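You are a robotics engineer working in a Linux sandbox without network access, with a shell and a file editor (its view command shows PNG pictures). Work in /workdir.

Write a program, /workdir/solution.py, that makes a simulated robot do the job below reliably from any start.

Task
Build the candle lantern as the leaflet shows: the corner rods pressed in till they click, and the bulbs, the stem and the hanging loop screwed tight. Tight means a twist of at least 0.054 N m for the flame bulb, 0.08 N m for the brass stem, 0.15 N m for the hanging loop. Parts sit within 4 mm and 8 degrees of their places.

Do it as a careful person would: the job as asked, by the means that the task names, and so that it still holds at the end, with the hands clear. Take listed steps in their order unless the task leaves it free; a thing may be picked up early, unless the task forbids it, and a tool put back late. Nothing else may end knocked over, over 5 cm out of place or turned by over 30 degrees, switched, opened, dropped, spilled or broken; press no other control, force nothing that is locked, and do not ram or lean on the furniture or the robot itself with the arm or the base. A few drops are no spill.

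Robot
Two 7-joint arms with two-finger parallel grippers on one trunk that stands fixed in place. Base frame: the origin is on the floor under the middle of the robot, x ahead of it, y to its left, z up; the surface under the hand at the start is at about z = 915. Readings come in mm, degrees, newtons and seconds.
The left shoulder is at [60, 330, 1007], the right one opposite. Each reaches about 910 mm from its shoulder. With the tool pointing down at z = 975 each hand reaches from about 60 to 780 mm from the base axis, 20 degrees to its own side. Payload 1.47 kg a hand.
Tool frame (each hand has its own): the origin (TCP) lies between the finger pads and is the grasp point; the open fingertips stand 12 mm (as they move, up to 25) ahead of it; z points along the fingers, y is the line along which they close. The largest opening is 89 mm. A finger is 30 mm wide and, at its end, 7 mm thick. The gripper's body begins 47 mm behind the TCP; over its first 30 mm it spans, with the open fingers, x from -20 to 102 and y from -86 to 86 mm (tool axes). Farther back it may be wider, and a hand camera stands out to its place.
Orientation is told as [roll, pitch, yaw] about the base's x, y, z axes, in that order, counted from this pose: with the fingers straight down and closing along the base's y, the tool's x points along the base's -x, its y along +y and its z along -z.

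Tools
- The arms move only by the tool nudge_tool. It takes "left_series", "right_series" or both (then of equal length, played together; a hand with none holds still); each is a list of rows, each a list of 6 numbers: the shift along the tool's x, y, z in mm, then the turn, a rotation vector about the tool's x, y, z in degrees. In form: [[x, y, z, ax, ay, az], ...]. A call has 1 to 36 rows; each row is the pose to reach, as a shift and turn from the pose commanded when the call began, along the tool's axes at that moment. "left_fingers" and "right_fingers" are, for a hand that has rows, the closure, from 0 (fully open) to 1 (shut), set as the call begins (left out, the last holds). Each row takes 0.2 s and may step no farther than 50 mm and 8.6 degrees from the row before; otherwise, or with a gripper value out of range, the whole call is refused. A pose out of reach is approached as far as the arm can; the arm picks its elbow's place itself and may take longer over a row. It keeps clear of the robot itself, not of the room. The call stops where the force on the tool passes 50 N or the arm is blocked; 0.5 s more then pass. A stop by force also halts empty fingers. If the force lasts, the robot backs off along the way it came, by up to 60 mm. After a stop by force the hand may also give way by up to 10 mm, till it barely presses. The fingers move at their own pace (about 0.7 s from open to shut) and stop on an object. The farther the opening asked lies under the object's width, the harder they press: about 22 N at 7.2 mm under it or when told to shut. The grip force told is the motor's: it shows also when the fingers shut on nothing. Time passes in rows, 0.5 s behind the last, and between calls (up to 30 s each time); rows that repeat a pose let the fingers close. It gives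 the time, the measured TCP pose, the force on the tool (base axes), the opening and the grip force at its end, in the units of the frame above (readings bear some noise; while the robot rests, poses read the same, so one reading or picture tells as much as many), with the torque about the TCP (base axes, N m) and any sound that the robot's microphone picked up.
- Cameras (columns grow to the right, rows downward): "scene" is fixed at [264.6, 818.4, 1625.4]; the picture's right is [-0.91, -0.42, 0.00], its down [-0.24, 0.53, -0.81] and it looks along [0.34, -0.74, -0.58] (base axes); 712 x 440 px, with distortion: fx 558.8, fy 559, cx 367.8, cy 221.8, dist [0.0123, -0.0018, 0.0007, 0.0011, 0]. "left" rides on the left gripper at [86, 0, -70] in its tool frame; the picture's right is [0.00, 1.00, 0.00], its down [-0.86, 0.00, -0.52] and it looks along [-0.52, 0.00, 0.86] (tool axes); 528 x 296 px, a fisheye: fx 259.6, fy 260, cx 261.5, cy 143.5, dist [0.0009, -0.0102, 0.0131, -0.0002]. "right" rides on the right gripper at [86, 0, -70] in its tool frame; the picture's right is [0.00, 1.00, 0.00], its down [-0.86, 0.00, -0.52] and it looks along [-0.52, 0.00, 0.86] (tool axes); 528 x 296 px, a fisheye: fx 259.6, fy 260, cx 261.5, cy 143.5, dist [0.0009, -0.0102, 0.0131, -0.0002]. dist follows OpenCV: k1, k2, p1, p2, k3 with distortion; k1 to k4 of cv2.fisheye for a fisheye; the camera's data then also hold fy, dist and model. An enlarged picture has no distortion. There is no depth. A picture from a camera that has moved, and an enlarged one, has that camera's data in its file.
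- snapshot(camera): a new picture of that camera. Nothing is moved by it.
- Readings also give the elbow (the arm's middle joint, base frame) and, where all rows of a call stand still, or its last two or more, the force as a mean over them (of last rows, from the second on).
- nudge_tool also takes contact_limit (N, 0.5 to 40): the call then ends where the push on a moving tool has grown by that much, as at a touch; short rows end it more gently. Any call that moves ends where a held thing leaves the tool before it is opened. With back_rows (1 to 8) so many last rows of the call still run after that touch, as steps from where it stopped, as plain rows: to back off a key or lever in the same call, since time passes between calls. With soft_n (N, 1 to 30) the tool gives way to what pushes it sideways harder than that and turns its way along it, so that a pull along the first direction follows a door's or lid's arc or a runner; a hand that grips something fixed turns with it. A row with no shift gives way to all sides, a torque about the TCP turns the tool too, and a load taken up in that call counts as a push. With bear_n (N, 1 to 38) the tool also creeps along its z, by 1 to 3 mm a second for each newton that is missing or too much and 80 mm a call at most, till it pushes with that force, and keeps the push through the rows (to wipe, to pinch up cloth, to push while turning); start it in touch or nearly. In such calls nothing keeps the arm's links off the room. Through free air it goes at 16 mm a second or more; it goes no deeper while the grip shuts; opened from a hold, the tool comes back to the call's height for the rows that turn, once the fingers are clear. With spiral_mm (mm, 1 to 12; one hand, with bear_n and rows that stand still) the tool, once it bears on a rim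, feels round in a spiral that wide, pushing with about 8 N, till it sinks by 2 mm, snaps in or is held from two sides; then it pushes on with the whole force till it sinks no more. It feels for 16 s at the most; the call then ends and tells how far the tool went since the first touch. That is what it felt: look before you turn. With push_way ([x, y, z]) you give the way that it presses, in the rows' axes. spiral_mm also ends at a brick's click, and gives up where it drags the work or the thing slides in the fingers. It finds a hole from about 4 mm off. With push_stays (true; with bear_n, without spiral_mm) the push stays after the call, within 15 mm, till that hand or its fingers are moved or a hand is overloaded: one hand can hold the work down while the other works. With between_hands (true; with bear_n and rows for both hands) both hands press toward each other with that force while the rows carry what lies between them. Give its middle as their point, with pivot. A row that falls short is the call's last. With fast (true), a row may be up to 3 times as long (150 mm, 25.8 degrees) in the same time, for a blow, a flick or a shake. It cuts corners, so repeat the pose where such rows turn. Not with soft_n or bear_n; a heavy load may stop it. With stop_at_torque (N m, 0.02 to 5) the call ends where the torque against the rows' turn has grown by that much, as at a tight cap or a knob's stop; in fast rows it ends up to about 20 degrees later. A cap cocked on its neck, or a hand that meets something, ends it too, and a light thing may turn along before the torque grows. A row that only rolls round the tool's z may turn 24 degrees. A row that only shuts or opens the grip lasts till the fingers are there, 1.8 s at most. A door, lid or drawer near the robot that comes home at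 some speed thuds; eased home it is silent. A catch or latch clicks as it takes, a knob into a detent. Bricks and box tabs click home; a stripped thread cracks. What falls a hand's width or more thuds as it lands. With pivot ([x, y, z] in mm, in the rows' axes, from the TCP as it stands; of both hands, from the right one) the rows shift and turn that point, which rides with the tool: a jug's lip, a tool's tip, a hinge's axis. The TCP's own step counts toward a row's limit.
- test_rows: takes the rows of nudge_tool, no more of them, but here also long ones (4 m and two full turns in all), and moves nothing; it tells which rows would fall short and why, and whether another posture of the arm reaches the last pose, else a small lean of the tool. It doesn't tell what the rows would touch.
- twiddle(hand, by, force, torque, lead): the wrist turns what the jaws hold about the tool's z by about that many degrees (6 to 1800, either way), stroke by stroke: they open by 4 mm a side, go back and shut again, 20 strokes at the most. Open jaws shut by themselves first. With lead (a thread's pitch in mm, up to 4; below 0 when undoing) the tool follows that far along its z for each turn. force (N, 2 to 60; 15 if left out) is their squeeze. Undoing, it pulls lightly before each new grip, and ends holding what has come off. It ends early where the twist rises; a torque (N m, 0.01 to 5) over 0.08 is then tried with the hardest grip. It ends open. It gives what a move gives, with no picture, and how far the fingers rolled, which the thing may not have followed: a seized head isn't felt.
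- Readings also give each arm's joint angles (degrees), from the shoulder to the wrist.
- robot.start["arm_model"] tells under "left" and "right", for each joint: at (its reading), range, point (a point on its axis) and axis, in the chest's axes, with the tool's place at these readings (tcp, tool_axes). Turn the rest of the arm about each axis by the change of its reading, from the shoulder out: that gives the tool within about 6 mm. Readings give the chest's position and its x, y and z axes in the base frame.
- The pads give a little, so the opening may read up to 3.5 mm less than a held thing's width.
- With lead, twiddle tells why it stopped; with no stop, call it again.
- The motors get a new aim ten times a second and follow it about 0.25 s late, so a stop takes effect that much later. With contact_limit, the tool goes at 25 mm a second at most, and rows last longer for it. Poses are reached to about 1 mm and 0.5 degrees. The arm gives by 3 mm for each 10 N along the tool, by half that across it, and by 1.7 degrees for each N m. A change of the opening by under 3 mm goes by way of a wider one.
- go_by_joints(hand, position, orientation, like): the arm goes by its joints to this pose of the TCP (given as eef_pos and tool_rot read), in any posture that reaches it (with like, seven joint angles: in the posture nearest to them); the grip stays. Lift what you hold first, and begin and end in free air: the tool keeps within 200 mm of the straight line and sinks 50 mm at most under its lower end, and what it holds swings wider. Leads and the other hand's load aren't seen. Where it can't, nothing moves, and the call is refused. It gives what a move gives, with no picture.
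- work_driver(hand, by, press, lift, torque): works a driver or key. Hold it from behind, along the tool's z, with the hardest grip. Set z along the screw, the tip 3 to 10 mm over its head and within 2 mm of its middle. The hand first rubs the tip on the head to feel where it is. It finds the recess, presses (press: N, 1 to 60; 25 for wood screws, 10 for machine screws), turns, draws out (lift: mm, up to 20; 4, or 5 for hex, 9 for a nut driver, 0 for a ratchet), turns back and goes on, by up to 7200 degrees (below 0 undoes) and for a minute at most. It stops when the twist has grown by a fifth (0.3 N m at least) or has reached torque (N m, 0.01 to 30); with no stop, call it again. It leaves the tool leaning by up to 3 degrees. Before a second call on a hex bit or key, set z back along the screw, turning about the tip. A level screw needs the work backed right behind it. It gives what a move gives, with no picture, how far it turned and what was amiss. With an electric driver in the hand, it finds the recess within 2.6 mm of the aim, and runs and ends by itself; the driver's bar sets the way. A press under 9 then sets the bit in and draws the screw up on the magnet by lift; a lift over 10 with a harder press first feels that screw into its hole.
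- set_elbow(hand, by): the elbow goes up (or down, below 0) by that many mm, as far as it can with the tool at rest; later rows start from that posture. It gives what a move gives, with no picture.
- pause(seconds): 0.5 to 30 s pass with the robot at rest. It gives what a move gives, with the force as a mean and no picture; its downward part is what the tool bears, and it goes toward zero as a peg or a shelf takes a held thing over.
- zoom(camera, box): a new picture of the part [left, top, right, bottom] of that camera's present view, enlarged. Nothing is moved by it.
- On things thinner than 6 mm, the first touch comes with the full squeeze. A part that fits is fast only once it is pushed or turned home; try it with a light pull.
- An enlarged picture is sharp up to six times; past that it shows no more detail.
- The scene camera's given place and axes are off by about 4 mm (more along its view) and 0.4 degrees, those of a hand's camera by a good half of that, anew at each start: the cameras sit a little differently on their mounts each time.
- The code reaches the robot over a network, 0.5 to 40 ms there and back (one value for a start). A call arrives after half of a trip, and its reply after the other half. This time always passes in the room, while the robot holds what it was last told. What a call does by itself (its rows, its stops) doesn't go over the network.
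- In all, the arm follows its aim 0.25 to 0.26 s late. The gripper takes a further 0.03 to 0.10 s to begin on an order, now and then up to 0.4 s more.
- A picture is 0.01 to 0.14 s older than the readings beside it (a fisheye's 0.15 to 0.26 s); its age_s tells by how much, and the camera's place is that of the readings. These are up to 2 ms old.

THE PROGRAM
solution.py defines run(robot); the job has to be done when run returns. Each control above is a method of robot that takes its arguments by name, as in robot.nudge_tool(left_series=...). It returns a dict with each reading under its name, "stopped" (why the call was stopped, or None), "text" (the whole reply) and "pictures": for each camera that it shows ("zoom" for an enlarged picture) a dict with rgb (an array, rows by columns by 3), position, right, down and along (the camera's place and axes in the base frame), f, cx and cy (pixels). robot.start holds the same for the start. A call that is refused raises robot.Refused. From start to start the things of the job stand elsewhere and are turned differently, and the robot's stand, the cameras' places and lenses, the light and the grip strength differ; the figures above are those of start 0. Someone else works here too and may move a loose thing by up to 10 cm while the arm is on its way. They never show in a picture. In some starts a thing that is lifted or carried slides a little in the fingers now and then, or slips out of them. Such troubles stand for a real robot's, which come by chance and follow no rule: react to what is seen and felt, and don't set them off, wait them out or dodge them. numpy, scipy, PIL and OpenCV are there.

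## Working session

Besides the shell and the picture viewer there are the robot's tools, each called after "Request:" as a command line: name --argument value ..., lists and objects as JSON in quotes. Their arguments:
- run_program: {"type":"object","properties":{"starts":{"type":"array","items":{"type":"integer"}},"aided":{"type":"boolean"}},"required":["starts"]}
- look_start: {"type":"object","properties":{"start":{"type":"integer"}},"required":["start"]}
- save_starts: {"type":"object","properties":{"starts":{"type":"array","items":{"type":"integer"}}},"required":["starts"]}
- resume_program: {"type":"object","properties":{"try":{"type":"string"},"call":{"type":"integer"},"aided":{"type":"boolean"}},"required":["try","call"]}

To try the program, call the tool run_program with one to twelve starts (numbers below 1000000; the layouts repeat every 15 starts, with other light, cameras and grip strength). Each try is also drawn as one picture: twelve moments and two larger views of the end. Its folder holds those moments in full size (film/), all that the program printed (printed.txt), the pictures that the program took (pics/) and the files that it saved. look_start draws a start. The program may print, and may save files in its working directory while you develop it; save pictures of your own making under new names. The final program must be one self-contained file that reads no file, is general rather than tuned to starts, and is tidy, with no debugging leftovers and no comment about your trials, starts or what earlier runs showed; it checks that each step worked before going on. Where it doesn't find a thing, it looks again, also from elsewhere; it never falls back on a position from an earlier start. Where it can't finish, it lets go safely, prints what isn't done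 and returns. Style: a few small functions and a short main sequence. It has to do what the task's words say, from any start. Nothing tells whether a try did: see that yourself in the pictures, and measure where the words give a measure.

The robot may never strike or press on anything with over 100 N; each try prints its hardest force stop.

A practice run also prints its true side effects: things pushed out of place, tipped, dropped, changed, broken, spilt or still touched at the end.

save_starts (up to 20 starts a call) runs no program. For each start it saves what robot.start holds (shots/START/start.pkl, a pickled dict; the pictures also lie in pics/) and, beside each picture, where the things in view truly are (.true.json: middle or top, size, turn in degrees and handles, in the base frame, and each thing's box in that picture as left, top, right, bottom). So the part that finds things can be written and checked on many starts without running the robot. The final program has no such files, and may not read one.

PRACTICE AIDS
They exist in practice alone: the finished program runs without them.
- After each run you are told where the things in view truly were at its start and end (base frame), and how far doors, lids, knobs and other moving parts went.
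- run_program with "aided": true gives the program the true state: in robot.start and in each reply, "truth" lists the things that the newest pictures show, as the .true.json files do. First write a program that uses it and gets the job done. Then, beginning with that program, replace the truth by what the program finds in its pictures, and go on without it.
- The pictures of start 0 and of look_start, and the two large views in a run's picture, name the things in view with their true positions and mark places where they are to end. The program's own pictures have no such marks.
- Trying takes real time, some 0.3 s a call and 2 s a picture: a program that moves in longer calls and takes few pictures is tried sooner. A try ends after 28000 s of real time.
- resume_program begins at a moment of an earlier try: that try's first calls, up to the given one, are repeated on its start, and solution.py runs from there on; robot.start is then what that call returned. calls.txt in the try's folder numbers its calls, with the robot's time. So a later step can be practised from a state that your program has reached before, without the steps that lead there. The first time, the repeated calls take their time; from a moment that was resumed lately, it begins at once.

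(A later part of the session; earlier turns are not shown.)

```bash
cd /workdir && awk '$1>=380 && $1<=545' runs/024_start54/log.txt | cut -c1-220; awk '$1>=484 && $1<=498' runs/024_start58/log.txt | cut -c1-200
```

```text
380 777s check rod [-0.43 -1.71 -1.78 -0.14 0.08 0.01] 0.9
380 777s room rod 27.3 256.7
380 777s plan rod 27.3 right 15 6 <687.8,-165.1,7.5 y-11.0 l0.0>
382 780s locate rod <688.7,-166.1,7.6 y-11.7 l0.1> 0.82 [0.9 -1.04]
387 786s  at grasp -0.2 [0.1 0.1 0.8]
388 788s took rod right 6 o 12 g 25.2 [-15.1 -0.71 124]
393 793s  slid? 0.71 0.9 [-1.69 -0.05 6.26 -0.59 1.6 -0]
393 793s load rod [-4.12 0.05 24.1 -0.46 2.27 -0.01] 0.9
393 793s host base <481.4,-23.3,0.1 y-37.5 l0.3> 0.79 [0.51 0.19 1.08 -0.08 -0.05 0.18]
395 796s  down [-0.2 0.38 12.9] [0.2 0.6 0.3]
396 798s  bear [1.8 1.75 12.8] [1.4 0 11.7]
397 815s    ! nudge_tool the right tool went since the first touch: [-0.5, -0.3, -1.3]
397 815s  spiral [0.29 0.61 11.5] [0 -1 7.1]
398 817s  bear [0.95 1.55 11.5] [1.1 0.1 12.2]
399 818s  peck 1.7 0
405 823s  down [0.16 -0.29 11.3] [0.1 -0.5 0.4]
406 825s  bear [1.89 1.77 11.1] [0.5 0.3 12]
407 826s  peck -1.7 0
409 829s  down [-0.8 0.31 11.3] [0.2 0 -0.2]
410 831s  bear [1.84 2.23 11.1] [1.7 -0.8 12.7]
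411 832s  peck 0.85 1.47
413 834s  down [-0.29 0.47 11.1] [-0.4 0.4 0.8]
414 836s  bear [1.94 2.4 10.5] [0 0.3 10.4]
415 837s  peck -0.85 -1.47
417 839s  down [0.25 0.32 -3.28] [-0.5 0 -0.9]
425 846s  slid? 0.61 0.86 [2.03 0.31 -0.16 -0.66 -1.29 -0.01]
425 846s load rod [1.04 -0.05 -3.92 -0.01 -9.55 0.01] 0.86
425 846s host base <481.1,-23.1,-1.0 y-37.6 l0.2> 0.79 [-0.33 -0.08 -1.14 0.02 0.07 -0.04]
428 851s  down [0.34 0.05 0.39] [-0.4 0.2 0.6]
431 854s check rod [-0.36 -0.2 0.77 -0.01 0.1 -0.27] 0.85
431 854s room stem 31.6 383.4
431 854s plan stem 31.6 right 60 0 <649.7,-361.4,7.5 y-11.0 l0.0>
433 858s locate stem <650.2,-362.6,7.4 y-7.7 l0.4> 0.8 [0.57 -1.15]
436 862s  at grasp -0.6 [0.1 -0.6 -0.5]
439 865s took stem right 0 o 13.9 g 26.5 [0.2 0.16 146.4]
441 870s TROUBLE the stem slipped out of the fingers
442 871s room stem 31.8 384.2
442 871s plan stem 31.8 right 0 0 <650.2,-362.6,7.4 y-7.7 l0.4>
444 874s locate stem <655.3,-362.5,7.5 y-6.1 l0.7> 0.13 [5.02 0.12]
444 874s TROUBLE the stem is not where it was
452 888s small [[stem 0.8 647 -466 90] [stem 0.79 724 -467 90] [stem 0.79 686 -466 90] [stem 0.75 702 -463 90]]
457 906s inspect stem <725.1,-457.0,10.6 y0.5 l90.2> 0.39
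462 915s inspect stem <637.1,-456.6,11.3 y2.0 l89.8> 0.37
466 924s inspect stem <782.8,-458.0,9.1 y153.8 l90.0> 0.37
471 934s inspect stem <603.6,-457.4,12.2 y179.2 l91.2> 0.32
511 990s small [[stem 1.15 535 -131 90] [stem 0.92 277 575 90] [stem 0.88 276 523 90] [stem 0.84 730 -448 0] [stem 0.73 745 -447 0]]
516 1026s inspect stem <473.3,-56.7,21.7 y133.8 l93.6> 0.57
516 1026s room stem 22 118.3
516 1026s plan stem 22 right -179.6 -50 <473.3,-56.7,21.7 y133.8 l93.6>
519 1034s locate stem <478.2,-55.5,24.5 y129.6 l95.4> 0.63 [4.83 1.15]
521 1038s  at grasp -0.8 [-0.5 0.3 0.6]
523 1040s took stem right -50 o 14.3 g 22.4 [88.8 0.85 104.5]
528 1046s load stem [-1.2 0.03 0.46 0.03 -0.29 0.01] 0.91
528 1046s host base <479.0,-22.4,-2.5 y-37.5 l0.1> 0.76 [-2.1 -0.69 -1.49 -0.09 0.29 0.08]
531 1050s  down [1.05 -1.81 1.86] [0.9 -1.8 -0.7]
532 1052s  bear [1.38 -2.59 1.83] [2 -1.5 5.3]
535 1054s check stem [0.45 0.52 0.7 1.19 1.95 0.09] 0.84
537 1058s host base <481.4,-24.0,-2.4 y-37.8 l0.1> 0.67 [2.87 0.15 0.15 -0.11 -0.11 -0.32]
542 1123s    ! twiddle fingers rolled: 1050.0 | strokes: 7
543 1165s    ! twiddle fingers rolled: 389.0 | strokes: 5 | stopped: the twist at the wrist rose to the torque asked for
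543 1165s tight stem True [1439]
544 1166s room top frame 28.9 291.1
544 1166s plan top frame 28.9 left 0 6 <450.9,265.4,0.0 y29.5 l0.0>
485 1016s  at grasp 0.4 [-0.2 0.1 0.3]
487 1018s took loop left 0 o 6.4 g 22 [-0.52 0.4 47.2]
491 1022s load loop [-1.72 -0.11 2.92 -0.03 0.34 0.48] 0.91
491 1022s host base <486.6,33.9,-1.0 y-3.5 l0.2> 0.72 [-0.53 -0.43 -0.61 -0.19 0.15 0.02]
494 1027s  down [-0.06 1.49 2.42] [-1.3 0.4 0.3]
495 1028s  bear [-0.15 1.86 2.32] [-0.8 -0.3 8]
496 1030s    ! nudge_tool heard: thud
498 1031s check loop [3.01 -4.46 0.17 -0.94 -0.28 0.1] 0.22
```

View /workdir/runs/024_start58/film.png

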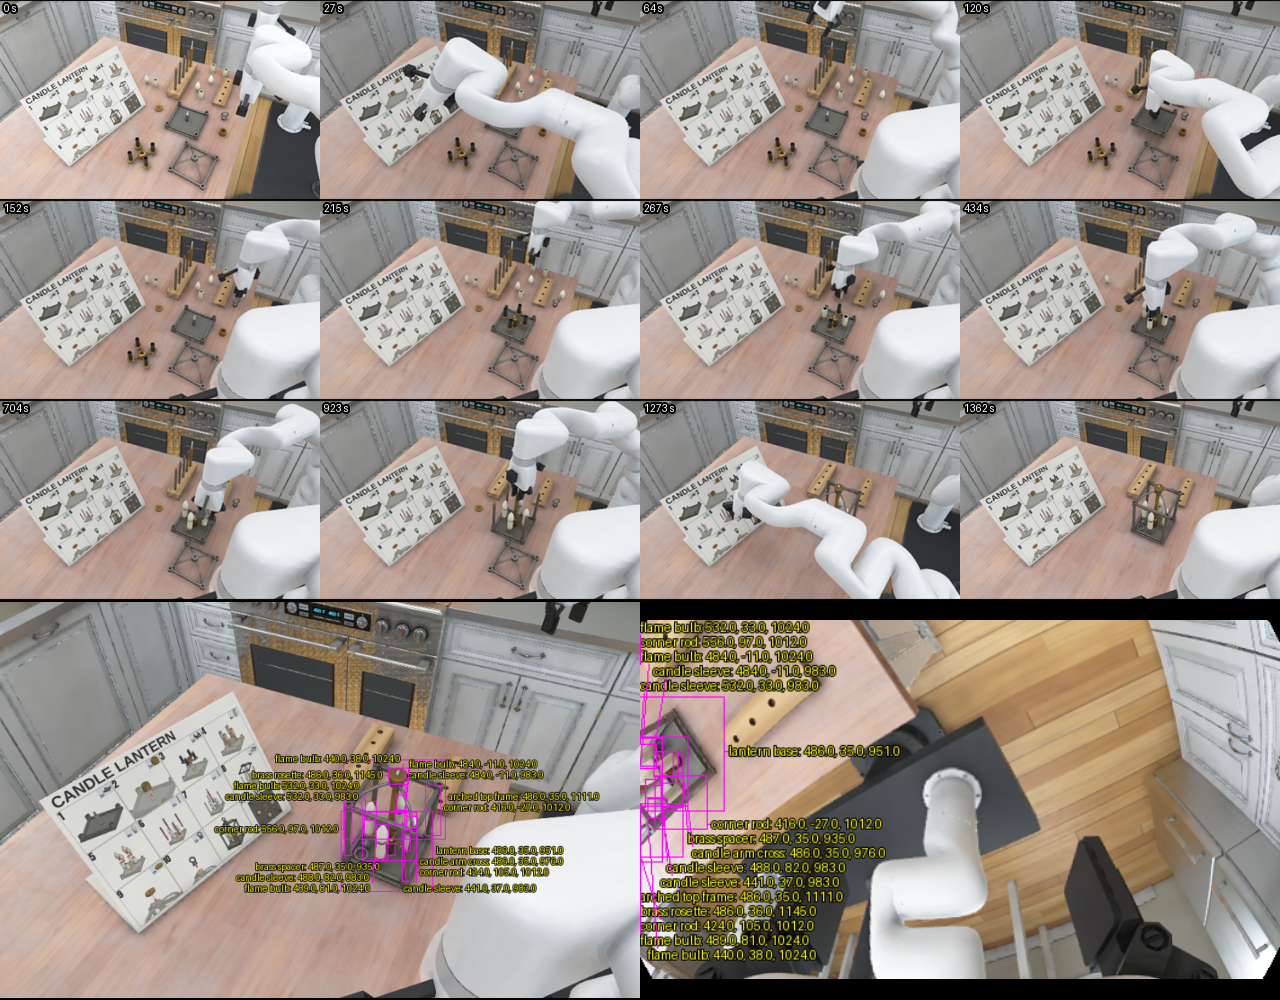

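```bash
cd /workdir && wc -l src/*.py && cat src/a_head.py src/b_shapes.py
```

```text
   63 src/a_head.py
  159 src/b_shapes.py
  226 src/c_vision.py
  185 src/d_room.py
  169 src/e_hand.py
  159 src/f_find.py
  276 src/h_pick.py
  328 src/i_steps.py
 1565 total
"""Builds the candle lantern of the leaflet with two arms. Lengths are in mm, angles in degrees, poses 4 x 4 matrices."""
import functools
import itertools
import re
from dataclasses import dataclass

import cv2
import numpy as np
from scipy import ndimage
from scipy.spatial.transform import Rotation

inv, norm = np.linalg.inv, np.linalg.norm
UP = np.array([0.0, 0.0, 1.0])
TABLE = 915.0


# ---------------------------------------------------------------- poses

def frame(origin=(0, 0, 0), turn=(0, 0, 0)):
    """The pose with this origin and this rotation vector."""
    pose = np.eye(4)
    pose[:3, :3] = Rotation.from_rotvec(turn, degrees=True).as_matrix()
    pose[:3, 3] = origin
    return pose


def shift(x=0.0, y=0.0, z=0.0):
    return frame((x, y, z))


def spin(x=0.0, y=0.0, z=0.0):
    return frame(turn=(x, y, z))


def twist(pose):
    """The six numbers of a pose: its origin and its rotation vector."""
    return np.r_[pose[:3, 3], Rotation.from_matrix(pose[:3, :3]).as_rotvec(degrees=True)]


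def carry(pose, points):
    return np.asarray(points, float) @ pose[:3, :3].T + pose[:3, 3]


def unit(vectors):
    return vectors / np.maximum(norm(vectors, axis=-1, keepdims=True), 1e-9)


def bearing(vector):
    return np.degrees(np.arctan2(vector[1], vector[0]))


def wrap(angle, period=360.0):
    return (angle + period / 2) % period - period / 2


def lean(pose):
    """The angle between a pose's z and the vertical."""
    return np.degrees(np.arccos(np.clip(pose[2, 2], -1, 1)))


def moved(pose, step, pivot):
    """The pose after a shift and a turn (six numbers, base axes) about a point."""
    return frame(pivot + step[:3], step[3:]) @ shift(*-pivot) @ pose


# ---------------------------------------------------------------- shapes

PALE, GREY, YELLOW, TAN = range(4)


class Solid:
    """A closed (radius, height) profile swept round z: as a circle, or as a rectangle with these half sides."""
    GRAIN = 4

    def __init__(self, profile, colour, place=np.eye(4), sides=None):
        self.profile, self.colour, self.place, self.sides = np.array(profile, float), colour, place, sides
        angles = np.radians(np.arange(0, 360, 10))
        ring = np.array([(1, 1), (-1, 1), (-1, -1), (1, -1)]) * sides if sides else np.c_[np.cos(angles), np.sin(angles)]
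        radius, height = self.profile.T
        corner = np.dstack([radius[:, None, None] * ring, np.repeat(height[:, None], len(ring), 1)])
        corner = carry(place, corner)
        above, beside = np.roll(corner, -1, 0), np.roll(corner, -1, 1)
        across = np.c_[np.roll(ring, -1, 0) - ring, np.zeros(len(ring))] @ place[:3, :3].T
        normal = unit(np.cross(across, above - corner))
        real = np.maximum(radius, np.roll(radius, -1)) > 0
        self.edges = np.concatenate([np.stack([corner, beside, normal, np.roll(normal, 1, 0)], 2)[radius > 0],
                                     np.stack([corner, above, normal, np.roll(normal, 1, 1)], 2)[real]]).reshape(-1, 4, 3)
        self.faces = np.stack([corner, beside, above, np.roll(above, -1, 1), normal], 2)[real].reshape(-1, 5, 3)
        self.floor = height.min()
        section = np.zeros((int(np.ptp(height) * self.GRAIN) + 5, int(radius.max() * self.GRAIN) + 3), np.uint8)
        cv2.fillPoly(section, [np.rint((self.profile - (0, self.floor)) * self.GRAIN + (0, 2)).astype(np.int32)], 1)
        self.section = cv2.erode(section, np.ones((5, 5), np.uint8)) > 0

    def at(self, pose):
        return Solid(self.profile, self.colour, pose @ self.place, self.sides)

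    def holds(self, points):
        x, y, z = np.moveaxis(carry(inv(self.place), points), -1, 0)
        radius = np.maximum(abs(x) / self.sides[0], abs(y) / self.sides[1]) if self.sides else np.sqrt(x * x + y * y)
        rows, columns = self.section.shape
        return self.section[np.clip((z - self.floor) * self.GRAIN + 2.5, 0, rows - 1).astype(int),
                            np.minimum(radius * self.GRAIN + 0.5, columns - 1).astype(int)]


class Shape:
    """A thing made of solids. It looks the same after a turn of `period` about its z (0: after any turn)."""

    def __init__(self, name, solids, period=0):
        self.name, self.solids, self.period = name, solids, period
        self.edges = np.concatenate([solid.edges for solid in solids])
        self.sharp = (self.edges[:, 2] * self.edges[:, 3]).sum(1) < 0.75
        self.low, self.high = self.edges[:, 0].min(0), self.edges[:, 0].max(0)
        self.middle, self.radius = (self.low + self.high) / 2, norm(self.high - self.low) / 2
        faces = np.concatenate([solid.faces for solid in solids])
        area = norm(np.cross(faces[:, 3] - faces[:, 0], faces[:, 2] - faces[:, 1]), axis=1) / 2
        count = int(np.clip(area.sum() / 25, 150, 1500))
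        pick = np.searchsorted(np.cumsum(area), (np.arange(count) + 0.5) * area.sum() / count)
        u, v = (np.arange(count)[:, None] * (0.7549, 0.5698) % 1).T[..., None]
        a, b, c, d, self.normals = faces[pick].transpose(1, 0, 2)
        self.skin = (a * (1 - u) + b * u) * (1 - v) + (c * (1 - u) + d * u) * v
        self.cloud = np.concatenate([self.skin, self.edges[::3, 0]])
        self.colours = np.concatenate([[solid.colour] * len(solid.faces) for solid in solids])[pick]

    def hides(self, points, eye):
        """Which points (own frame) this shape hides from the eye."""
        rays = unit(eye - points)
        with np.errstate(divide="ignore", invalid="ignore"):
            walls = np.array([(self.low - points) / rays, (self.high - points) / rays])
        near, far = np.maximum(np.nanmax(walls.min(0), 1), 0.8), np.nanmin(walls.max(0), 1)
        hidden, meets = np.zeros(len(points), bool), far > near
        if meets.any():
            steps = np.linspace(0, 1, int(np.clip((far - near)[meets].max() / 1.5, 4, 48)))
            depth = near[meets, None] + (far - near)[meets, None] * steps
            samples = points[meets, None] + rays[meets, None] * depth[..., None]
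            hidden[meets] = np.any([solid.holds(samples).any(1) for solid in self.solids], 0)
        return hidden

    def outline(self, pose, eye, count):
        """Points on the edges that the eye sees, with the edges' directions (base frame)."""
        eye = carry(inv(pose), eye)
        start, end, left, right = self.edges.transpose(1, 0, 2)
        sight = unit(eye - start)
        front = np.array([(left * sight).sum(1) > 0, (right * sight).sum(1) > 0])
        shown = (front[0] != front[1]) | (self.sharp & front.any(0))
        start, along = start[shown], (end - start)[shown]
        lengths = norm(np.cross(along, sight[shown]), axis=1) + 1e-6
        marks = (np.arange(count) + 0.5) * lengths.sum() / count
        pick = np.searchsorted(np.cumsum(lengths), marks)
        points = start[pick] + along[pick] * (1 - (np.cumsum(lengths)[pick] - marks) / lengths[pick])[:, None]
        seen = ~self.hides(points, eye)
        return carry(pose, points[seen]), unit(along[pick][seen]) @ pose[:3, :3].T

    def face(self, eye, count):
        """Points on the surface that the eye sees, with their colour classes (own frame)."""
        pick = np.flatnonzero((self.normals * unit(eye - self.skin)).sum(1) > 0.4)
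        pick = pick[::max(1, len(pick) // count)]
        pick = pick[~self.hides(self.skin[pick], eye)]
        return self.skin[pick], self.colours[pick]


def tube(outer, bottom, top, inner=0.0):
    return [(inner, bottom), (outer, bottom), (outer, top), (inner, top)]


def turned(*outline):
    return [(0, outline[0][1]), *outline, (0, outline[-1][1])]


def block(low, high, colour=GREY, place=np.eye(4)):
    middle, half = np.add(low, high) / 2, np.subtract(high, low) / 2
    size = half[:2].min()
    return Solid(tube(size, low[2], high[2]), colour, place @ shift(*middle[:2]), tuple(half[:2] / size))


def wire(start, end, radius, colour):
    along = np.subtract(end, start, dtype=float)
    turn = unit(np.cross(UP, along)) * np.degrees(np.arccos(unit(along)[2]))
    return Solid(tube(radius, 0, norm(along)), colour, frame(start, turn))


def fourfold(*solids):
    return [solid.at(spin(z=90 * k)) for k in range(4) for solid in solids]


SQUARE = (1, 1)
CORNERS = [spin(z=90 * k) @ shift(66, 66) for k in range(4)]
SOCKETS = [spin(z=90 * k) @ shift(46) for k in range(4)]
ROD_HOLES = [shift(0, 100 - 50 * k, 7.5) for k in range(5)]
ARCH = [(9, 9, 50), (28, 28, 46), (46, 46, 36), (57, 57, 23), (59, 59, 12)]

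BASE = Shape("base", [
    Solid(tube(75.9, 2, 9.3), GREY, sides=SQUARE), Solid(tube(69.5, 8, 15.8, 62.6), GREY, sides=SQUARE),
    Solid(turned((6, 8), (6, 51.4), (4, 56)), GREY, sides=SQUARE), Solid(turned((3.9, 55), (3.9, 69.5), (2.7, 71)), GREY),
    *fourfold(Solid(tube(9.45, 8, 31, 5.3), GREY, CORNERS[0]))], 90)
SPACER = Shape("spacer", [Solid(tube(14.95, 0, 22, 9.1), YELLOW)])
CROSS = Shape("cross", [
    Solid(tube(12.8, 0, 28.1, 6.4), YELLOW, sides=SQUARE),
    *fourfold(Solid(tube(14.65, 13.1, 15.1), YELLOW, SOCKETS[0]), Solid(tube(7.75, 15, 60.2, 5.75), GREY, SOCKETS[0]),
              wire((12, 0, 11.8), (34, 0, 5.5), 2.7, YELLOW))], 90)
SLEEVE = Shape("sleeve", [Solid(tube(10.95, 0, 44, 8.5), PALE)])
BULB = Shape("bulb", [
    Solid(turned((2.5, 0), (5, 1.7), (5, 11.5)), GREY),
    Solid(turned((7.5, 10.6), (10.35, 15.5), (11.6, 21), (11.75, 27), (11.2, 34), (9.1, 42), (5.3, 51), (1.5, 58.1)), PALE)])
ROD = Shape("rod", [
    Solid(turned((3, 0), (4.45, 1.9), (4.45, 17)), GREY), Solid(tube(5.9, 16, 151), GREY),
    Solid(turned((3.95, 150), (3.95, 157), (1.1, 163)), YELLOW)])
STEM = Shape("stem", [
    Solid(turned((6.4, 0), (6.9, 0.6), (6.9, 142.1), (3.5, 144.6)), YELLOW), Solid(turned((2.9, 143), (2.9, 182.4), (2, 184)), GREY)])
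TOP = Shape("top frame", [
    Solid(tube(70, 1.7, 10.7, 62.2), GREY, sides=SQUARE), Solid(tube(13.95, 40.5, 60.2, 3.6), GREY),
    *fourfold(Solid(tube(9.45, 0, 14, 4.45), GREY, CORNERS[0]), *[wire(a, b, 3, GREY) for a, b in zip(ARCH, ARCH[1:])])], 90)
ROSETTE = Shape("rosette", [Solid(tube(17.4, 0, 8, 3.6), YELLOW)])
LOOP = Shape("loop", [
    Solid(turned((10.9, 0), (10.9, 12.3), (5, 16)), GREY),
    Solid([(13.85 + 3.1 * np.cos(a), 3.1 * np.sin(a)) for a in np.radians(np.arange(0, 360, 30))], GREY, frame((0, 0, 31.1), (90, 0, 0)))], 180)
ROD_RACK = Shape("rod rack", [block((-32, -130, 0), (32, 130, 38), TAN)], 180)
FULL_RACK = Shape("full rod rack", [*ROD_RACK.solids, *[solid.at(hole) for part, hole in zip([ROD] * 4 + [STEM], ROD_HOLES)
                                                        for solid in part.solids]], 360)
BULB_RACK = Shape("bulb rack", [block((-27, -98, 0), (27, 98, 19), TAN), *[Solid(tube(6.3, 19, 19.5), GREY, shift(0, 75 - 50 * k)) for k in range(4)]], 180)
LEAFLET = Shape("leaflet", [block((0, -210, 0), (4, 210, 300), PALE, shift(z=3) @ spin(y=28))], 360)
LEAFLET_STAND = Shape("leaflet's stand", [block((0, -215, 0), (230, 215, 25))])
FENCE = Shape("far end of the table, with the kitchen things", [block((280, 0, 0), (900, 60, 230))])
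```

```bash
cd /workdir && cat src/c_vision.py src/d_room.py
```

```text
# ---------------------------------------------------------------- seeing

def softstep(value, width):
    return np.clip(0.5 + value / width, 0, 1)


class Picture:
    """An enlarged picture, taken from a pose. `blockers` are the (shape, pose) pairs that stand in its view."""

    def __init__(self, data, pose, blockers=()):
        self.pose, self.blockers = pose, list(blockers)
        self.focal, self.centre = data["f"], np.array([data["cx"], data["cy"]]) - 0.3
        self.image = cv2.GaussianBlur(np.asarray(data["rgb"], np.float32), (0, 0), 0.9)
        self.cache = {}

    @property
    def eye(self):
        return self.pose[:3, 3]

    def project(self, points):
        local = (points - self.eye) @ self.pose[:3, :3]
        return local[..., :2] / np.maximum(local[..., 2:], 1.0) * self.focal + self.centre

    def grain(self, point):
        """Millimetres per pixel at a point."""
        return max((point - self.eye) @ self.pose[:3, 2], 1.0) / self.focal

    def frames(self, pixels, margin=3):
        return ((pixels > margin) & (pixels < np.array(self.image.shape[1::-1]) - 1 - margin)).all(-1)

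    def shows(self, points, others=()):
        shown = self.frames(self.project(points))
        for shape, pose in [*self.blockers, *others]:
            if shown.any():
                shown[shown] = ~shape.hides(carry(inv(pose), points[shown]), carry(inv(pose), self.eye))
        return shown

    def normals(self, points, directions):
        along = unit(self.project(points + 0.1 * directions) - self.project(points))
        return np.c_[-along[:, 1], along[:, 0]]

    def edge_maps(self, scale):
        """For eight directions, how clearly an edge runs near each pixel of the picture shrunk by `scale`."""
        if scale not in self.cache:
            small = cv2.resize(self.image, None, fx=1 / scale, fy=1 / scale, interpolation=cv2.INTER_AREA)
            dx, dy = cv2.Scharr(small, -1, 1, 0) / 32, cv2.Scharr(small, -1, 0, 1) / 32
            slope = np.array([norm(dx * np.cos(a) + dy * np.sin(a), axis=2) for a in np.radians(np.arange(8) * 22.5)])
            slope = np.maximum(slope - np.roll(slope, 4, 0) - 1.5, 0)
            self.cache[scale] = (slope / (slope + 5)).astype(np.float32)
        return self.cache[scale]

    def colour_maps(self):
        """How pale, grey, yellow and tan each pixel is beside the table's pinkish wood."""
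        if "colours" not in self.cache:
            red, green, blue = np.log(cv2.GaussianBlur(self.image, (0, 0), 1) + 10).transpose(2, 0, 1)
            pink, gold = red - green, green - blue
            wood = (gold < 0.3) & (green > np.percentile(green, 35))
            wood &= pink >= np.percentile(pink[wood], 40)
            gold -= np.median(gold[wood])
            yellow, tan = softstep(gold - 0.2, 0.1), softstep(gold - 0.08, 0.08)
            tint, light = np.median(pink[wood]), green - np.median(green[wood])
            plain = softstep(tint - min(0.055, 0.4 * tint) - pink, 0.04)
            self.cache["colours"] = np.array([plain * softstep(light + 0.45, 0.2) * (1 - yellow),
                                              np.maximum(plain * softstep(0.1 - light, 0.1), softstep(-0.35 - light, 0.2)) * (1 - yellow), yellow, tan])
        return self.cache["colours"]

    def nearest_edges(self, pixels, normals, span):
        """The distance along each normal to the clearest edge within `span` pixels, and its strength."""
        steps = np.arange(-span - 2, span + 3.0)
        grid = (pixels[:, None] + normals[:, None] * steps[:, None]).astype(np.float32)
        side = np.c_[normals[:, 1], -normals[:, 0]][:, None].astype(np.float32)
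        strip = sum(cv2.remap(self.image, grid + k * side, None, cv2.INTER_CUBIC, borderMode=cv2.BORDER_REPLICATE) for k in (-1.5, 0, 1.5)) / 3
        slope = norm(strip[:, 2:] - strip[:, :-2], axis=2) / 2
        before, here, after = slope[:, :-2], slope[:, 1:-1], slope[:, 2:]
        peaks = np.where((here >= before) & (here > after), here, 0)
        best = np.arange(len(pixels)), np.argmax(peaks / (peaks + 10) * np.exp(-(steps[2:-2] / (span + 1)) ** 2), 1)
        bend = np.minimum(before[best] - 2 * here[best] + after[best], -1e-6)
        return steps[2:-2][best[1]] + np.clip((before[best] - after[best]) / (2 * bend), -0.5, 0.5), peaks[best]


def sample(maps, layers, picture, points, offsets, scale=1):
    """The mean of the maps under the points for each offset of the points, and the share of them in the picture."""
    turn = picture.pose[:3, :3].astype(np.float32)
    x, y, z = np.moveaxis((points - picture.eye).astype(np.float32) @ turn + (offsets.astype(np.float32) @ turn)[:, None], -1, 0)
    zoom = picture.focal / scale / np.maximum(z, 1)
    column, row = ((c * zoom + (middle + 0.5) / scale).astype(int) for c, middle in zip((x, y), picture.centre.astype(np.float32)))
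    inside = (column > 0) & (row > 0) & (column < maps.shape[2]) & (row < maps.shape[1])
    values = maps[layers, row * inside, column * inside] * inside
    return values.sum(1) / np.maximum(inside.sum(1), 1), inside.mean(1)


@functools.cache
def sketch(shape, direction):
    """A shape's edge points with their directions and its face points with their colours, as seen from afar."""
    eye = shape.middle + 450 * unit(np.array(direction))
    return shape.outline(np.eye(4), eye, 70 + int(shape.radius)), shape.face(eye, 14 + int(shape.radius / 4))


def edge_score(picture, points, directions, offsets, step):
    """How clearly the picture shows these edges at each offset (NaN where they are out of view)."""
    if len(points) < 9:
        return np.full(len(offsets), np.nan)
    scale = int(np.clip(0.7 * step / picture.grain(points.mean(0)), 1, 8))
    layers = np.rint(bearing(picture.normals(points, directions).T) / 22.5).astype(int) % 8
    value, share = sample(picture.edge_maps(scale), layers, picture, points, offsets, scale)
    return np.where(share > 0.5, value, np.nan)


def likeness(shape, pose, picture, offsets, step):
    """How well colours and edges show the shape at the pose plus each offset (NaN where it is out of view)."""
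    scores = np.full(len(offsets), np.nan)
    live = picture.frames(picture.project(carry(pose, shape.middle) + offsets), -40)
    (points, directions), (face, colours) = sketch(shape, tuple(np.rint(8 * unit(carry(inv(pose), picture.eye) - shape.middle))))
    if live.any() and len(face):
        weight, share = sample(picture.colour_maps(), colours, picture, carry(pose, face), offsets[live])
        scores[live] = np.where(share > 0.6, 0, np.nan)
        likely = (share > 0.6) & (weight > 0.25)
        live[live] = likely
        if live.any():
            edges = edge_score(picture, carry(pose, points), directions @ pose[:3, :3].T, offsets[live], step)
            scores[live] = edges * np.minimum(0.4 + weight[likely], 1)
    return scores


def scan(shape, stances, pictures, area, step=2.5, others=()):
    """Places on the table where the pictures together show the shape in one of the stances: (score, pose), best first."""
    xs, ys = (np.arange(low, high, step) for low, high in area)
    grid = np.stack([*np.meshgrid(xs, ys, indexing="ij"), np.zeros((len(xs), len(ys)))], -1)
    size = int(130 / step)
    best, which = np.zeros(grid.shape[:2]), np.zeros(grid.shape[:2], int)
    sparse, middle = max(1, int(8 / step)), carry(stances[0], shape.middle)[2]
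    probes = grid[::sparse, ::sparse] + (0, 0, TABLE + middle)
    open_to = [np.kron(picture.shows(probes.reshape(-1, 3), others).reshape(probes.shape[:2]), np.ones((sparse, sparse), bool))[:len(xs), :len(ys)]
               for picture in pictures]
    for number, stance in enumerate(stances):
        total, views = np.zeros_like(best), np.zeros_like(best)
        for picture, seen in zip(pictures, open_to):
            scores = np.full_like(best, np.nan)
            for i, j in itertools.product(range(0, len(xs), size), range(0, len(ys), size)):
                cell = grid[i:i + size, j:j + size]
                if not seen[i:i + size, j:j + size].any():
                    continue
                centre = cell.mean((0, 1))
                scores[i:i + size, j:j + size] = likeness(shape, shift(*centre[:2], TABLE) @ stance, picture,
                                                          (cell - centre).reshape(-1, 3), step).reshape(cell.shape[:2])
            seen = seen & np.isfinite(scores)
            scores = np.nan_to_num(scores)
            total += seen * (0.15 * scores + 0.85 * ndimage.maximum_filter(scores, 2 * int(5 / step) + 1))
            views += seen
        total /= views + 0.2
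        which[total > best] = number
        best = np.maximum(best, total)
    peaks = np.argwhere((best == ndimage.maximum_filter(best, int(20 / step) | 1)) & (best > 0.15))
    found = [(best[i, j], shift(xs[i], ys[j], TABLE) @ stances[which[i, j]]) for i, j in peaks]
    return sorted(found, key=lambda item: -item[0])


def snap(shape, poses, picture, axes, reach, step, others=()):
    """Of the poses, shifted along the axes within `reach`, the one that the picture shows best."""
    marks = np.arange(-reach, reach + 0.01, step)
    offsets = np.array(list(itertools.product(marks, repeat=len(axes)))) @ np.asarray(axes, float)
    scores = np.zeros((len(poses), len(offsets)))
    for number, pose in enumerate(poses):
        points, directions = shape.outline(pose, picture.eye, 70 + int(shape.radius))
        shown = picture.shows(points, others)
        scores[number] = np.nan_to_num(edge_score(picture, points[shown], directions[shown], offsets, step))
    number, best = np.unravel_index(np.argmax(scores - 1e-4 * norm(offsets, axis=1)), scores.shape)
    return shift(*offsets[best]) @ poses[number]


def match(shape, pose, picture, span, others=()):
    """The shape's visible edge points, their normals in the picture, and the misses and strengths of the edges found there."""
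    points, directions = shape.outline(pose, picture.eye, 250 + int(5 * shape.radius))
    shown = picture.shows(points, others)
    points, normals = points[shown], picture.normals(points[shown], directions[shown])
    if not len(points):
        return points, normals, np.zeros(0), np.zeros(0)
    pixels = int(np.clip(np.ceil(span / picture.grain(points.mean(0))), 2, 16))
    return points, normals, *picture.nearest_edges(picture.project(points), normals, pixels)


def fit(shape, pose, pictures, freedom, axes=np.eye(3), pivot=None, others=(), spans=(2.5, 1.6, 1.0, 0.7, 0.5)):
    """Lays the shape's edges onto the pictures' edges. `freedom` is how far the pose may be off along and about the axes.
    Gives the pose and the share of the shape's edges that the pictures confirm."""
    pivot = carry(pose, shape.middle) if pivot is None else pivot
    basis = np.kron(np.eye(2), axes) * freedom
    first, state, share = pose, np.zeros(6), 0.0
    for span in spans:
        rows, misses, weights, grains = [], [], [], []
        for picture in pictures:
            points, normals, miss, strength = match(shape, pose, picture, span, others)
            slope = np.stack([((picture.project(points + 0.1 * e) - picture.project(points)) * normals).sum(1) * 10 for e in np.eye(3)], 1)
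            rows.append(np.c_[slope, np.radians(np.cross(points - pivot, slope))] @ basis)
            misses.append(miss)
            weights.append(softstep(strength - 3, 3))
            grains.append(np.full(len(miss), picture.grain(pivot)))
        rows, misses, weights, grains = map(np.concatenate, (rows, misses, weights, grains))
        if len(rows) < 20:
            return first, 0.0
        change, scatter = np.zeros(6), np.maximum(0.3 * span / grains, 0.5)
        for _ in range(6):
            trust = 0.1 * weights / (scatter ** 2 + (misses - rows @ change) ** 2)
            change = np.linalg.solve(rows.T * trust @ rows + np.eye(6), rows.T * trust @ misses - state)
        state += change
        pose = moved(first, basis @ state, pivot)
        share = np.mean(weights * (abs(misses - rows @ change) < np.maximum(0.35 / grains, 1.0)))
    return pose, share


ON_TABLE, FREE = (10, 10, 0, 0, 0, 10), (10, 10, 10, 3, 3, 10)


def turns(shape, pose, within, step):
    """The pose turned about the vertical through its middle, as far as that shows on the shape."""
    period = shape.period if lean(pose) < 30 else 360
    within = min(within, period / 2)
    return [moved(pose, np.array([0, 0, 0, 0, 0, angle]), carry(pose, shape.middle))
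            for angle in (np.arange(-within, within + 0.01, step) if period else [0])]


def pin_down(shape, pose, picture, reach=10.0, others=()):
    """The exact pose of a thing that is about at this pose and at this height."""
    pose = snap(shape, turns(shape, pose, 8 + 200 / shape.radius, 150 / shape.radius), picture, np.eye(3)[:2], reach, 1.0, others)
    return fit(shape, pose, [picture], ON_TABLE, others=others)


# ---------------------------------------------------------------- room for the hands

class Thing:
    """A shape at a pose. One with a host moves with it."""

    def __init__(self, shape, pose, host=None):
        self.shape, self.host, self.failed_grasps = shape, host, []
        self.pose = pose

    @property
    def pose(self):
        return self.host.pose @ self.seat if self.host else self.seat

    @pose.setter
    def pose(self, pose):
        self.seat = inv(self.host.pose) @ pose if self.host else pose

    def __iter__(self):
        return iter((self.shape, self.pose))

    @property
    def middle(self):
        return carry(self.pose, self.shape.middle)

    @property
    def lying(self):
        return lean(self.pose) > 30

    @property
    def root(self):
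        return self.host.root if self.host else self


class Relief:
    """The heights of the things on the table, widened by each of the gaps."""
    CELL, CORNER, SIZE = 2.0, np.array([100.0, -700.0]), (480, 700)
    GAPS = (2, 4, 6, 9, 12, 16, 22, 30)

    def __init__(self, things):
        heights = np.zeros(self.SIZE, np.float32)
        for shape, pose in things:
            points = carry(pose, shape.cloud)
            np.maximum.at(heights, self.cells(points), points[:, 2])
        self.layers = [cv2.dilate(heights, cv2.getStructuringElement(cv2.MORPH_ELLIPSE, (gap + 1 | 1,) * 2)) + gap for gap in self.GAPS]

    def cells(self, points):
        return tuple(np.clip(((points[:, :2] - self.CORNER) / self.CELL).astype(int), 0, np.subtract(self.SIZE, 1)).T)

    def top(self, point):
        return self.layers[0][self.cells(point[None])][0] - self.GAPS[0]

    def gap(self, points):
        """How far the points keep from all things."""
        cells, clear = self.cells(points), -1
        for gap, layer in zip(self.GAPS, self.layers):
            if (points[:, 2] < layer[cells]).any() or points[:, 2].min() < TABLE + 1:
                break
            clear = gap
        return clear

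    def rise(self, points):
        """How far the points have to go up to keep the widest gap, and to pass over any small part that is not known."""
        return max((self.layers[-1][self.cells(points)] - points[:, 2]).max(), TABLE + 78 - points[:, 2].min(), 0)


def fingertip(opening):
    """How far the fingertips stand ahead of the TCP."""
    return np.interp(opening, (0, 13, 31, 53, 89), (24, 25, 24.5, 22, 12))


@functools.cache
def gripper(opening):
    """The shape of the fingers at an opening, in the tool frame."""
    tip, pad = fingertip(opening), opening / 2
    elbow = [np.interp(opening, (0, 13, 31, 53, 89), values) for values in ((51, 58, 66, 74, 86), (-42, -43, -47, -55, -70))]
    finger = [block((-15.5, pad, tip - 41), (15.5, pad + 7, tip)), block((-8, pad, tip - 41), (8, pad + 13.5, tip - 10)),
              block((-14, pad, tip - 55), (14, pad + 16, tip - 36)), block((-14, elbow[0] - 25, elbow[1] - 25), (14, elbow[0], elbow[1] + 5)),
              *[wire((x, pad + 8, tip - 45), (x, elbow[0] - 8, elbow[1] - 3), 8, GREY) for x in (-7, 7)]]
    return Shape("fingers", [solid.at(spin(z=turn)) for turn in (0, 180) for solid in finger])


class Fingertips:
    """The straight pieces of the open fingertips' outline, as the hand's own camera sees it (tool frame)."""
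    ONE = np.array([[(15, 52.63, 3), (15, 52.63, 11)], [(15, 47.5, 12), (15, 51.4, 12)],
                    [(10.6, 44.45, 11.14), (-10.6, 44.45, 11.14)], [(-13.64, 44.45, 8), (-13.64, 44.45, -13)]])
    LINES, middle, radius = np.concatenate([ONE, ONE * (1, -1, 1)]), np.zeros(3), 30

    @classmethod
    def outline(cls, pose, _eye, count):
        start, end = carry(pose, cls.LINES).transpose(1, 0, 2)
        return np.concatenate(np.linspace(start, end, count // 8)), np.tile(unit(end - start), (count // 8, 1))


HAND_BODY = Shape("hand", [
    block((-25, -52, -80), (25, 52, -47)), block((-38, -52, -160), (38, 52, -75)), block((-58, -18, -122), (-30, 18, -80)),
    block((70, -17, -104), (114, 17, -60)), block((30, -17, -135), (80, 17, -85)), Solid(tube(46, -290, -160), GREY)])
BALL = unit(np.array(list(itertools.product((-1, -0.4, 0.4, 1), (-1, -0.4, 0.4, 1), (-1, -0.4, 0.3)))))


def aimed(point, heading, tilt=0.0):
    """The tool pose at a point, with the camera toward the heading and the fingers tilted that way."""
    return frame(point, (0, 0, heading)) @ spin(x=180) @ spin(y=tilt)


class Arm:
    """Where an arm can go and what room it takes."""
    UPPER, FORE, WRIST, CRANK = 297.6, 351.2, 246.8, 76.0

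    def __init__(self, shoulder):
        self.shoulder = np.array(shoulder, float)

    def wrist(self, pose):
        behind = pose[:3, 3] - self.WRIST * pose[:3, 2]
        home = self.shoulder - behind
        return behind + self.CRANK * unit(home - (home @ pose[:3, 2]) * pose[:3, 2])

    def slack(self, pose):
        """How much farther the arm could stretch."""
        return self.UPPER + self.FORE - norm(self.wrist(pose) - self.shoulder)

    def bearings(self, pose):
        """The tool's lean as a rotation vector, and the camera's heading: its azimuth plus the last joint's turn."""
        swing = Rotation.align_vectors(pose[:3, 2], -UP)[0]
        azimuth = bearing(pose[:3, 3] - self.WRIST * pose[:3, 2] - self.shoulder)
        return swing.as_rotvec(degrees=True), azimuth, wrap(bearing(swing.inv().apply(pose[:3, 0])) - azimuth)

    def links(self, pose):
        """Points on the wrist and the forearm."""
        wrist = self.wrist(pose)
        span, along = min(norm(wrist - self.shoulder), self.UPPER + self.FORE), unit(wrist - self.shoulder)
        part = (span ** 2 + self.UPPER ** 2 - self.FORE ** 2) / (2 * span)
        elbow = self.shoulder + part * along + np.sqrt(max(self.UPPER ** 2 - part ** 2, 0)) * unit(UP - along[2] * along)
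        centres = np.linspace(wrist, elbow, 9)
        return (centres[:, None] + 48 * BALL).reshape(-1, 3)

    def bulk(self, pose, opening):
        """Points on the fingers, the hand and the arm."""
        return np.concatenate([carry(pose, gripper(round(opening)).skin[::2]), carry(pose, HAND_BODY.skin), self.links(pose)])

    def leaned(self, pose, slack=12.0, pivot=None):
        """The pose, with the fingers leaned outward (about the TCP or a pivot) as far as the arm needs to reach it."""
        pivot = pose[:3, 3] if pivot is None else pivot
        axis = unit(np.cross(pivot - self.shoulder, UP))
        for angle in range(0, 70, 2):
            result = moved(pose, np.r_[0, 0, 0, angle * axis], pivot)
            if self.slack(result) >= slack:
                break
        return result

    def between(self, start, end):
        """Poses along the straight way between two, turning the way that the last joint allows."""
        leans, azimuths, windings = zip(self.bearings(start), self.bearings(end))
        headings = np.add(azimuths, windings)
        turn = abs(headings[1] - headings[0]) + norm(leans[1] - leans[0])
        count = int(max(norm(end[:3, 3] - start[:3, 3]) / 20, turn / 4)) + 2
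        return [frame(point, swing) @ aimed((0, 0, 0), heading) for point, swing, heading
                in zip(np.linspace(start[:3, 3], end[:3, 3], count), np.linspace(*leans, count), np.linspace(*headings, count))]

    def route(self, start, end, relief, bulk):
        """A way from one pose to another: up, across clear of all things, and down. `bulk` gives the points that move."""
        poses = self.between(start, end)
        heights = np.array([pose[2, 3] for pose in poses])
        for number, pose in enumerate(poses):
            while (rise := relief.rise(bulk(self.leaned(shift(z=heights[number] - pose[2, 3]) @ pose)))) > 1 and heights[number] < TABLE + 520:
                heights[number] += min(rise + 1, 25)
        heights = ndimage.maximum_filter1d(heights, 3)
        heights = np.minimum(np.maximum.accumulate(heights), np.maximum.accumulate(heights[::-1])[::-1])
        way = [shift(z=height - pose[2, 3]) @ pose for height, pose in zip(heights, poses)]
        up, down = (np.linspace(a, b, int(abs(a[2, 3] - b[2, 3]) / 20) + 2)[1:-1] for a, b in ((start, way[0]), (way[-1], end)))
        return [self.leaned(pose, min(12.0, self.slack(start), self.slack(end))) for pose in (*up, *way, *down)] + [end]


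def paced(start, poses, stride=45.0, turn=8.0):
    """Evenly spaced poses along a way, near enough to each other for the rows of a call."""
    poses = [start, *poses]
    steps = [twist(inv(a) @ b) for a, b in zip(poses, poses[1:])]
    marks = np.cumsum([0] + [max(norm(step[:3]) / stride, norm(step[3:]) / turn) + 1e-9 for step in steps])
    result = []
    for mark in np.linspace(0, marks[-1], int(marks[-1]) + 2)[1:]:
        number = min(np.searchsorted(marks, mark) - 1, len(steps) - 1)
        part = steps[number] * (mark - marks[number]) / (marks[number + 1] - marks[number])
        result.append(poses[number] @ frame(part[:3], part[3:]))
    return result
```

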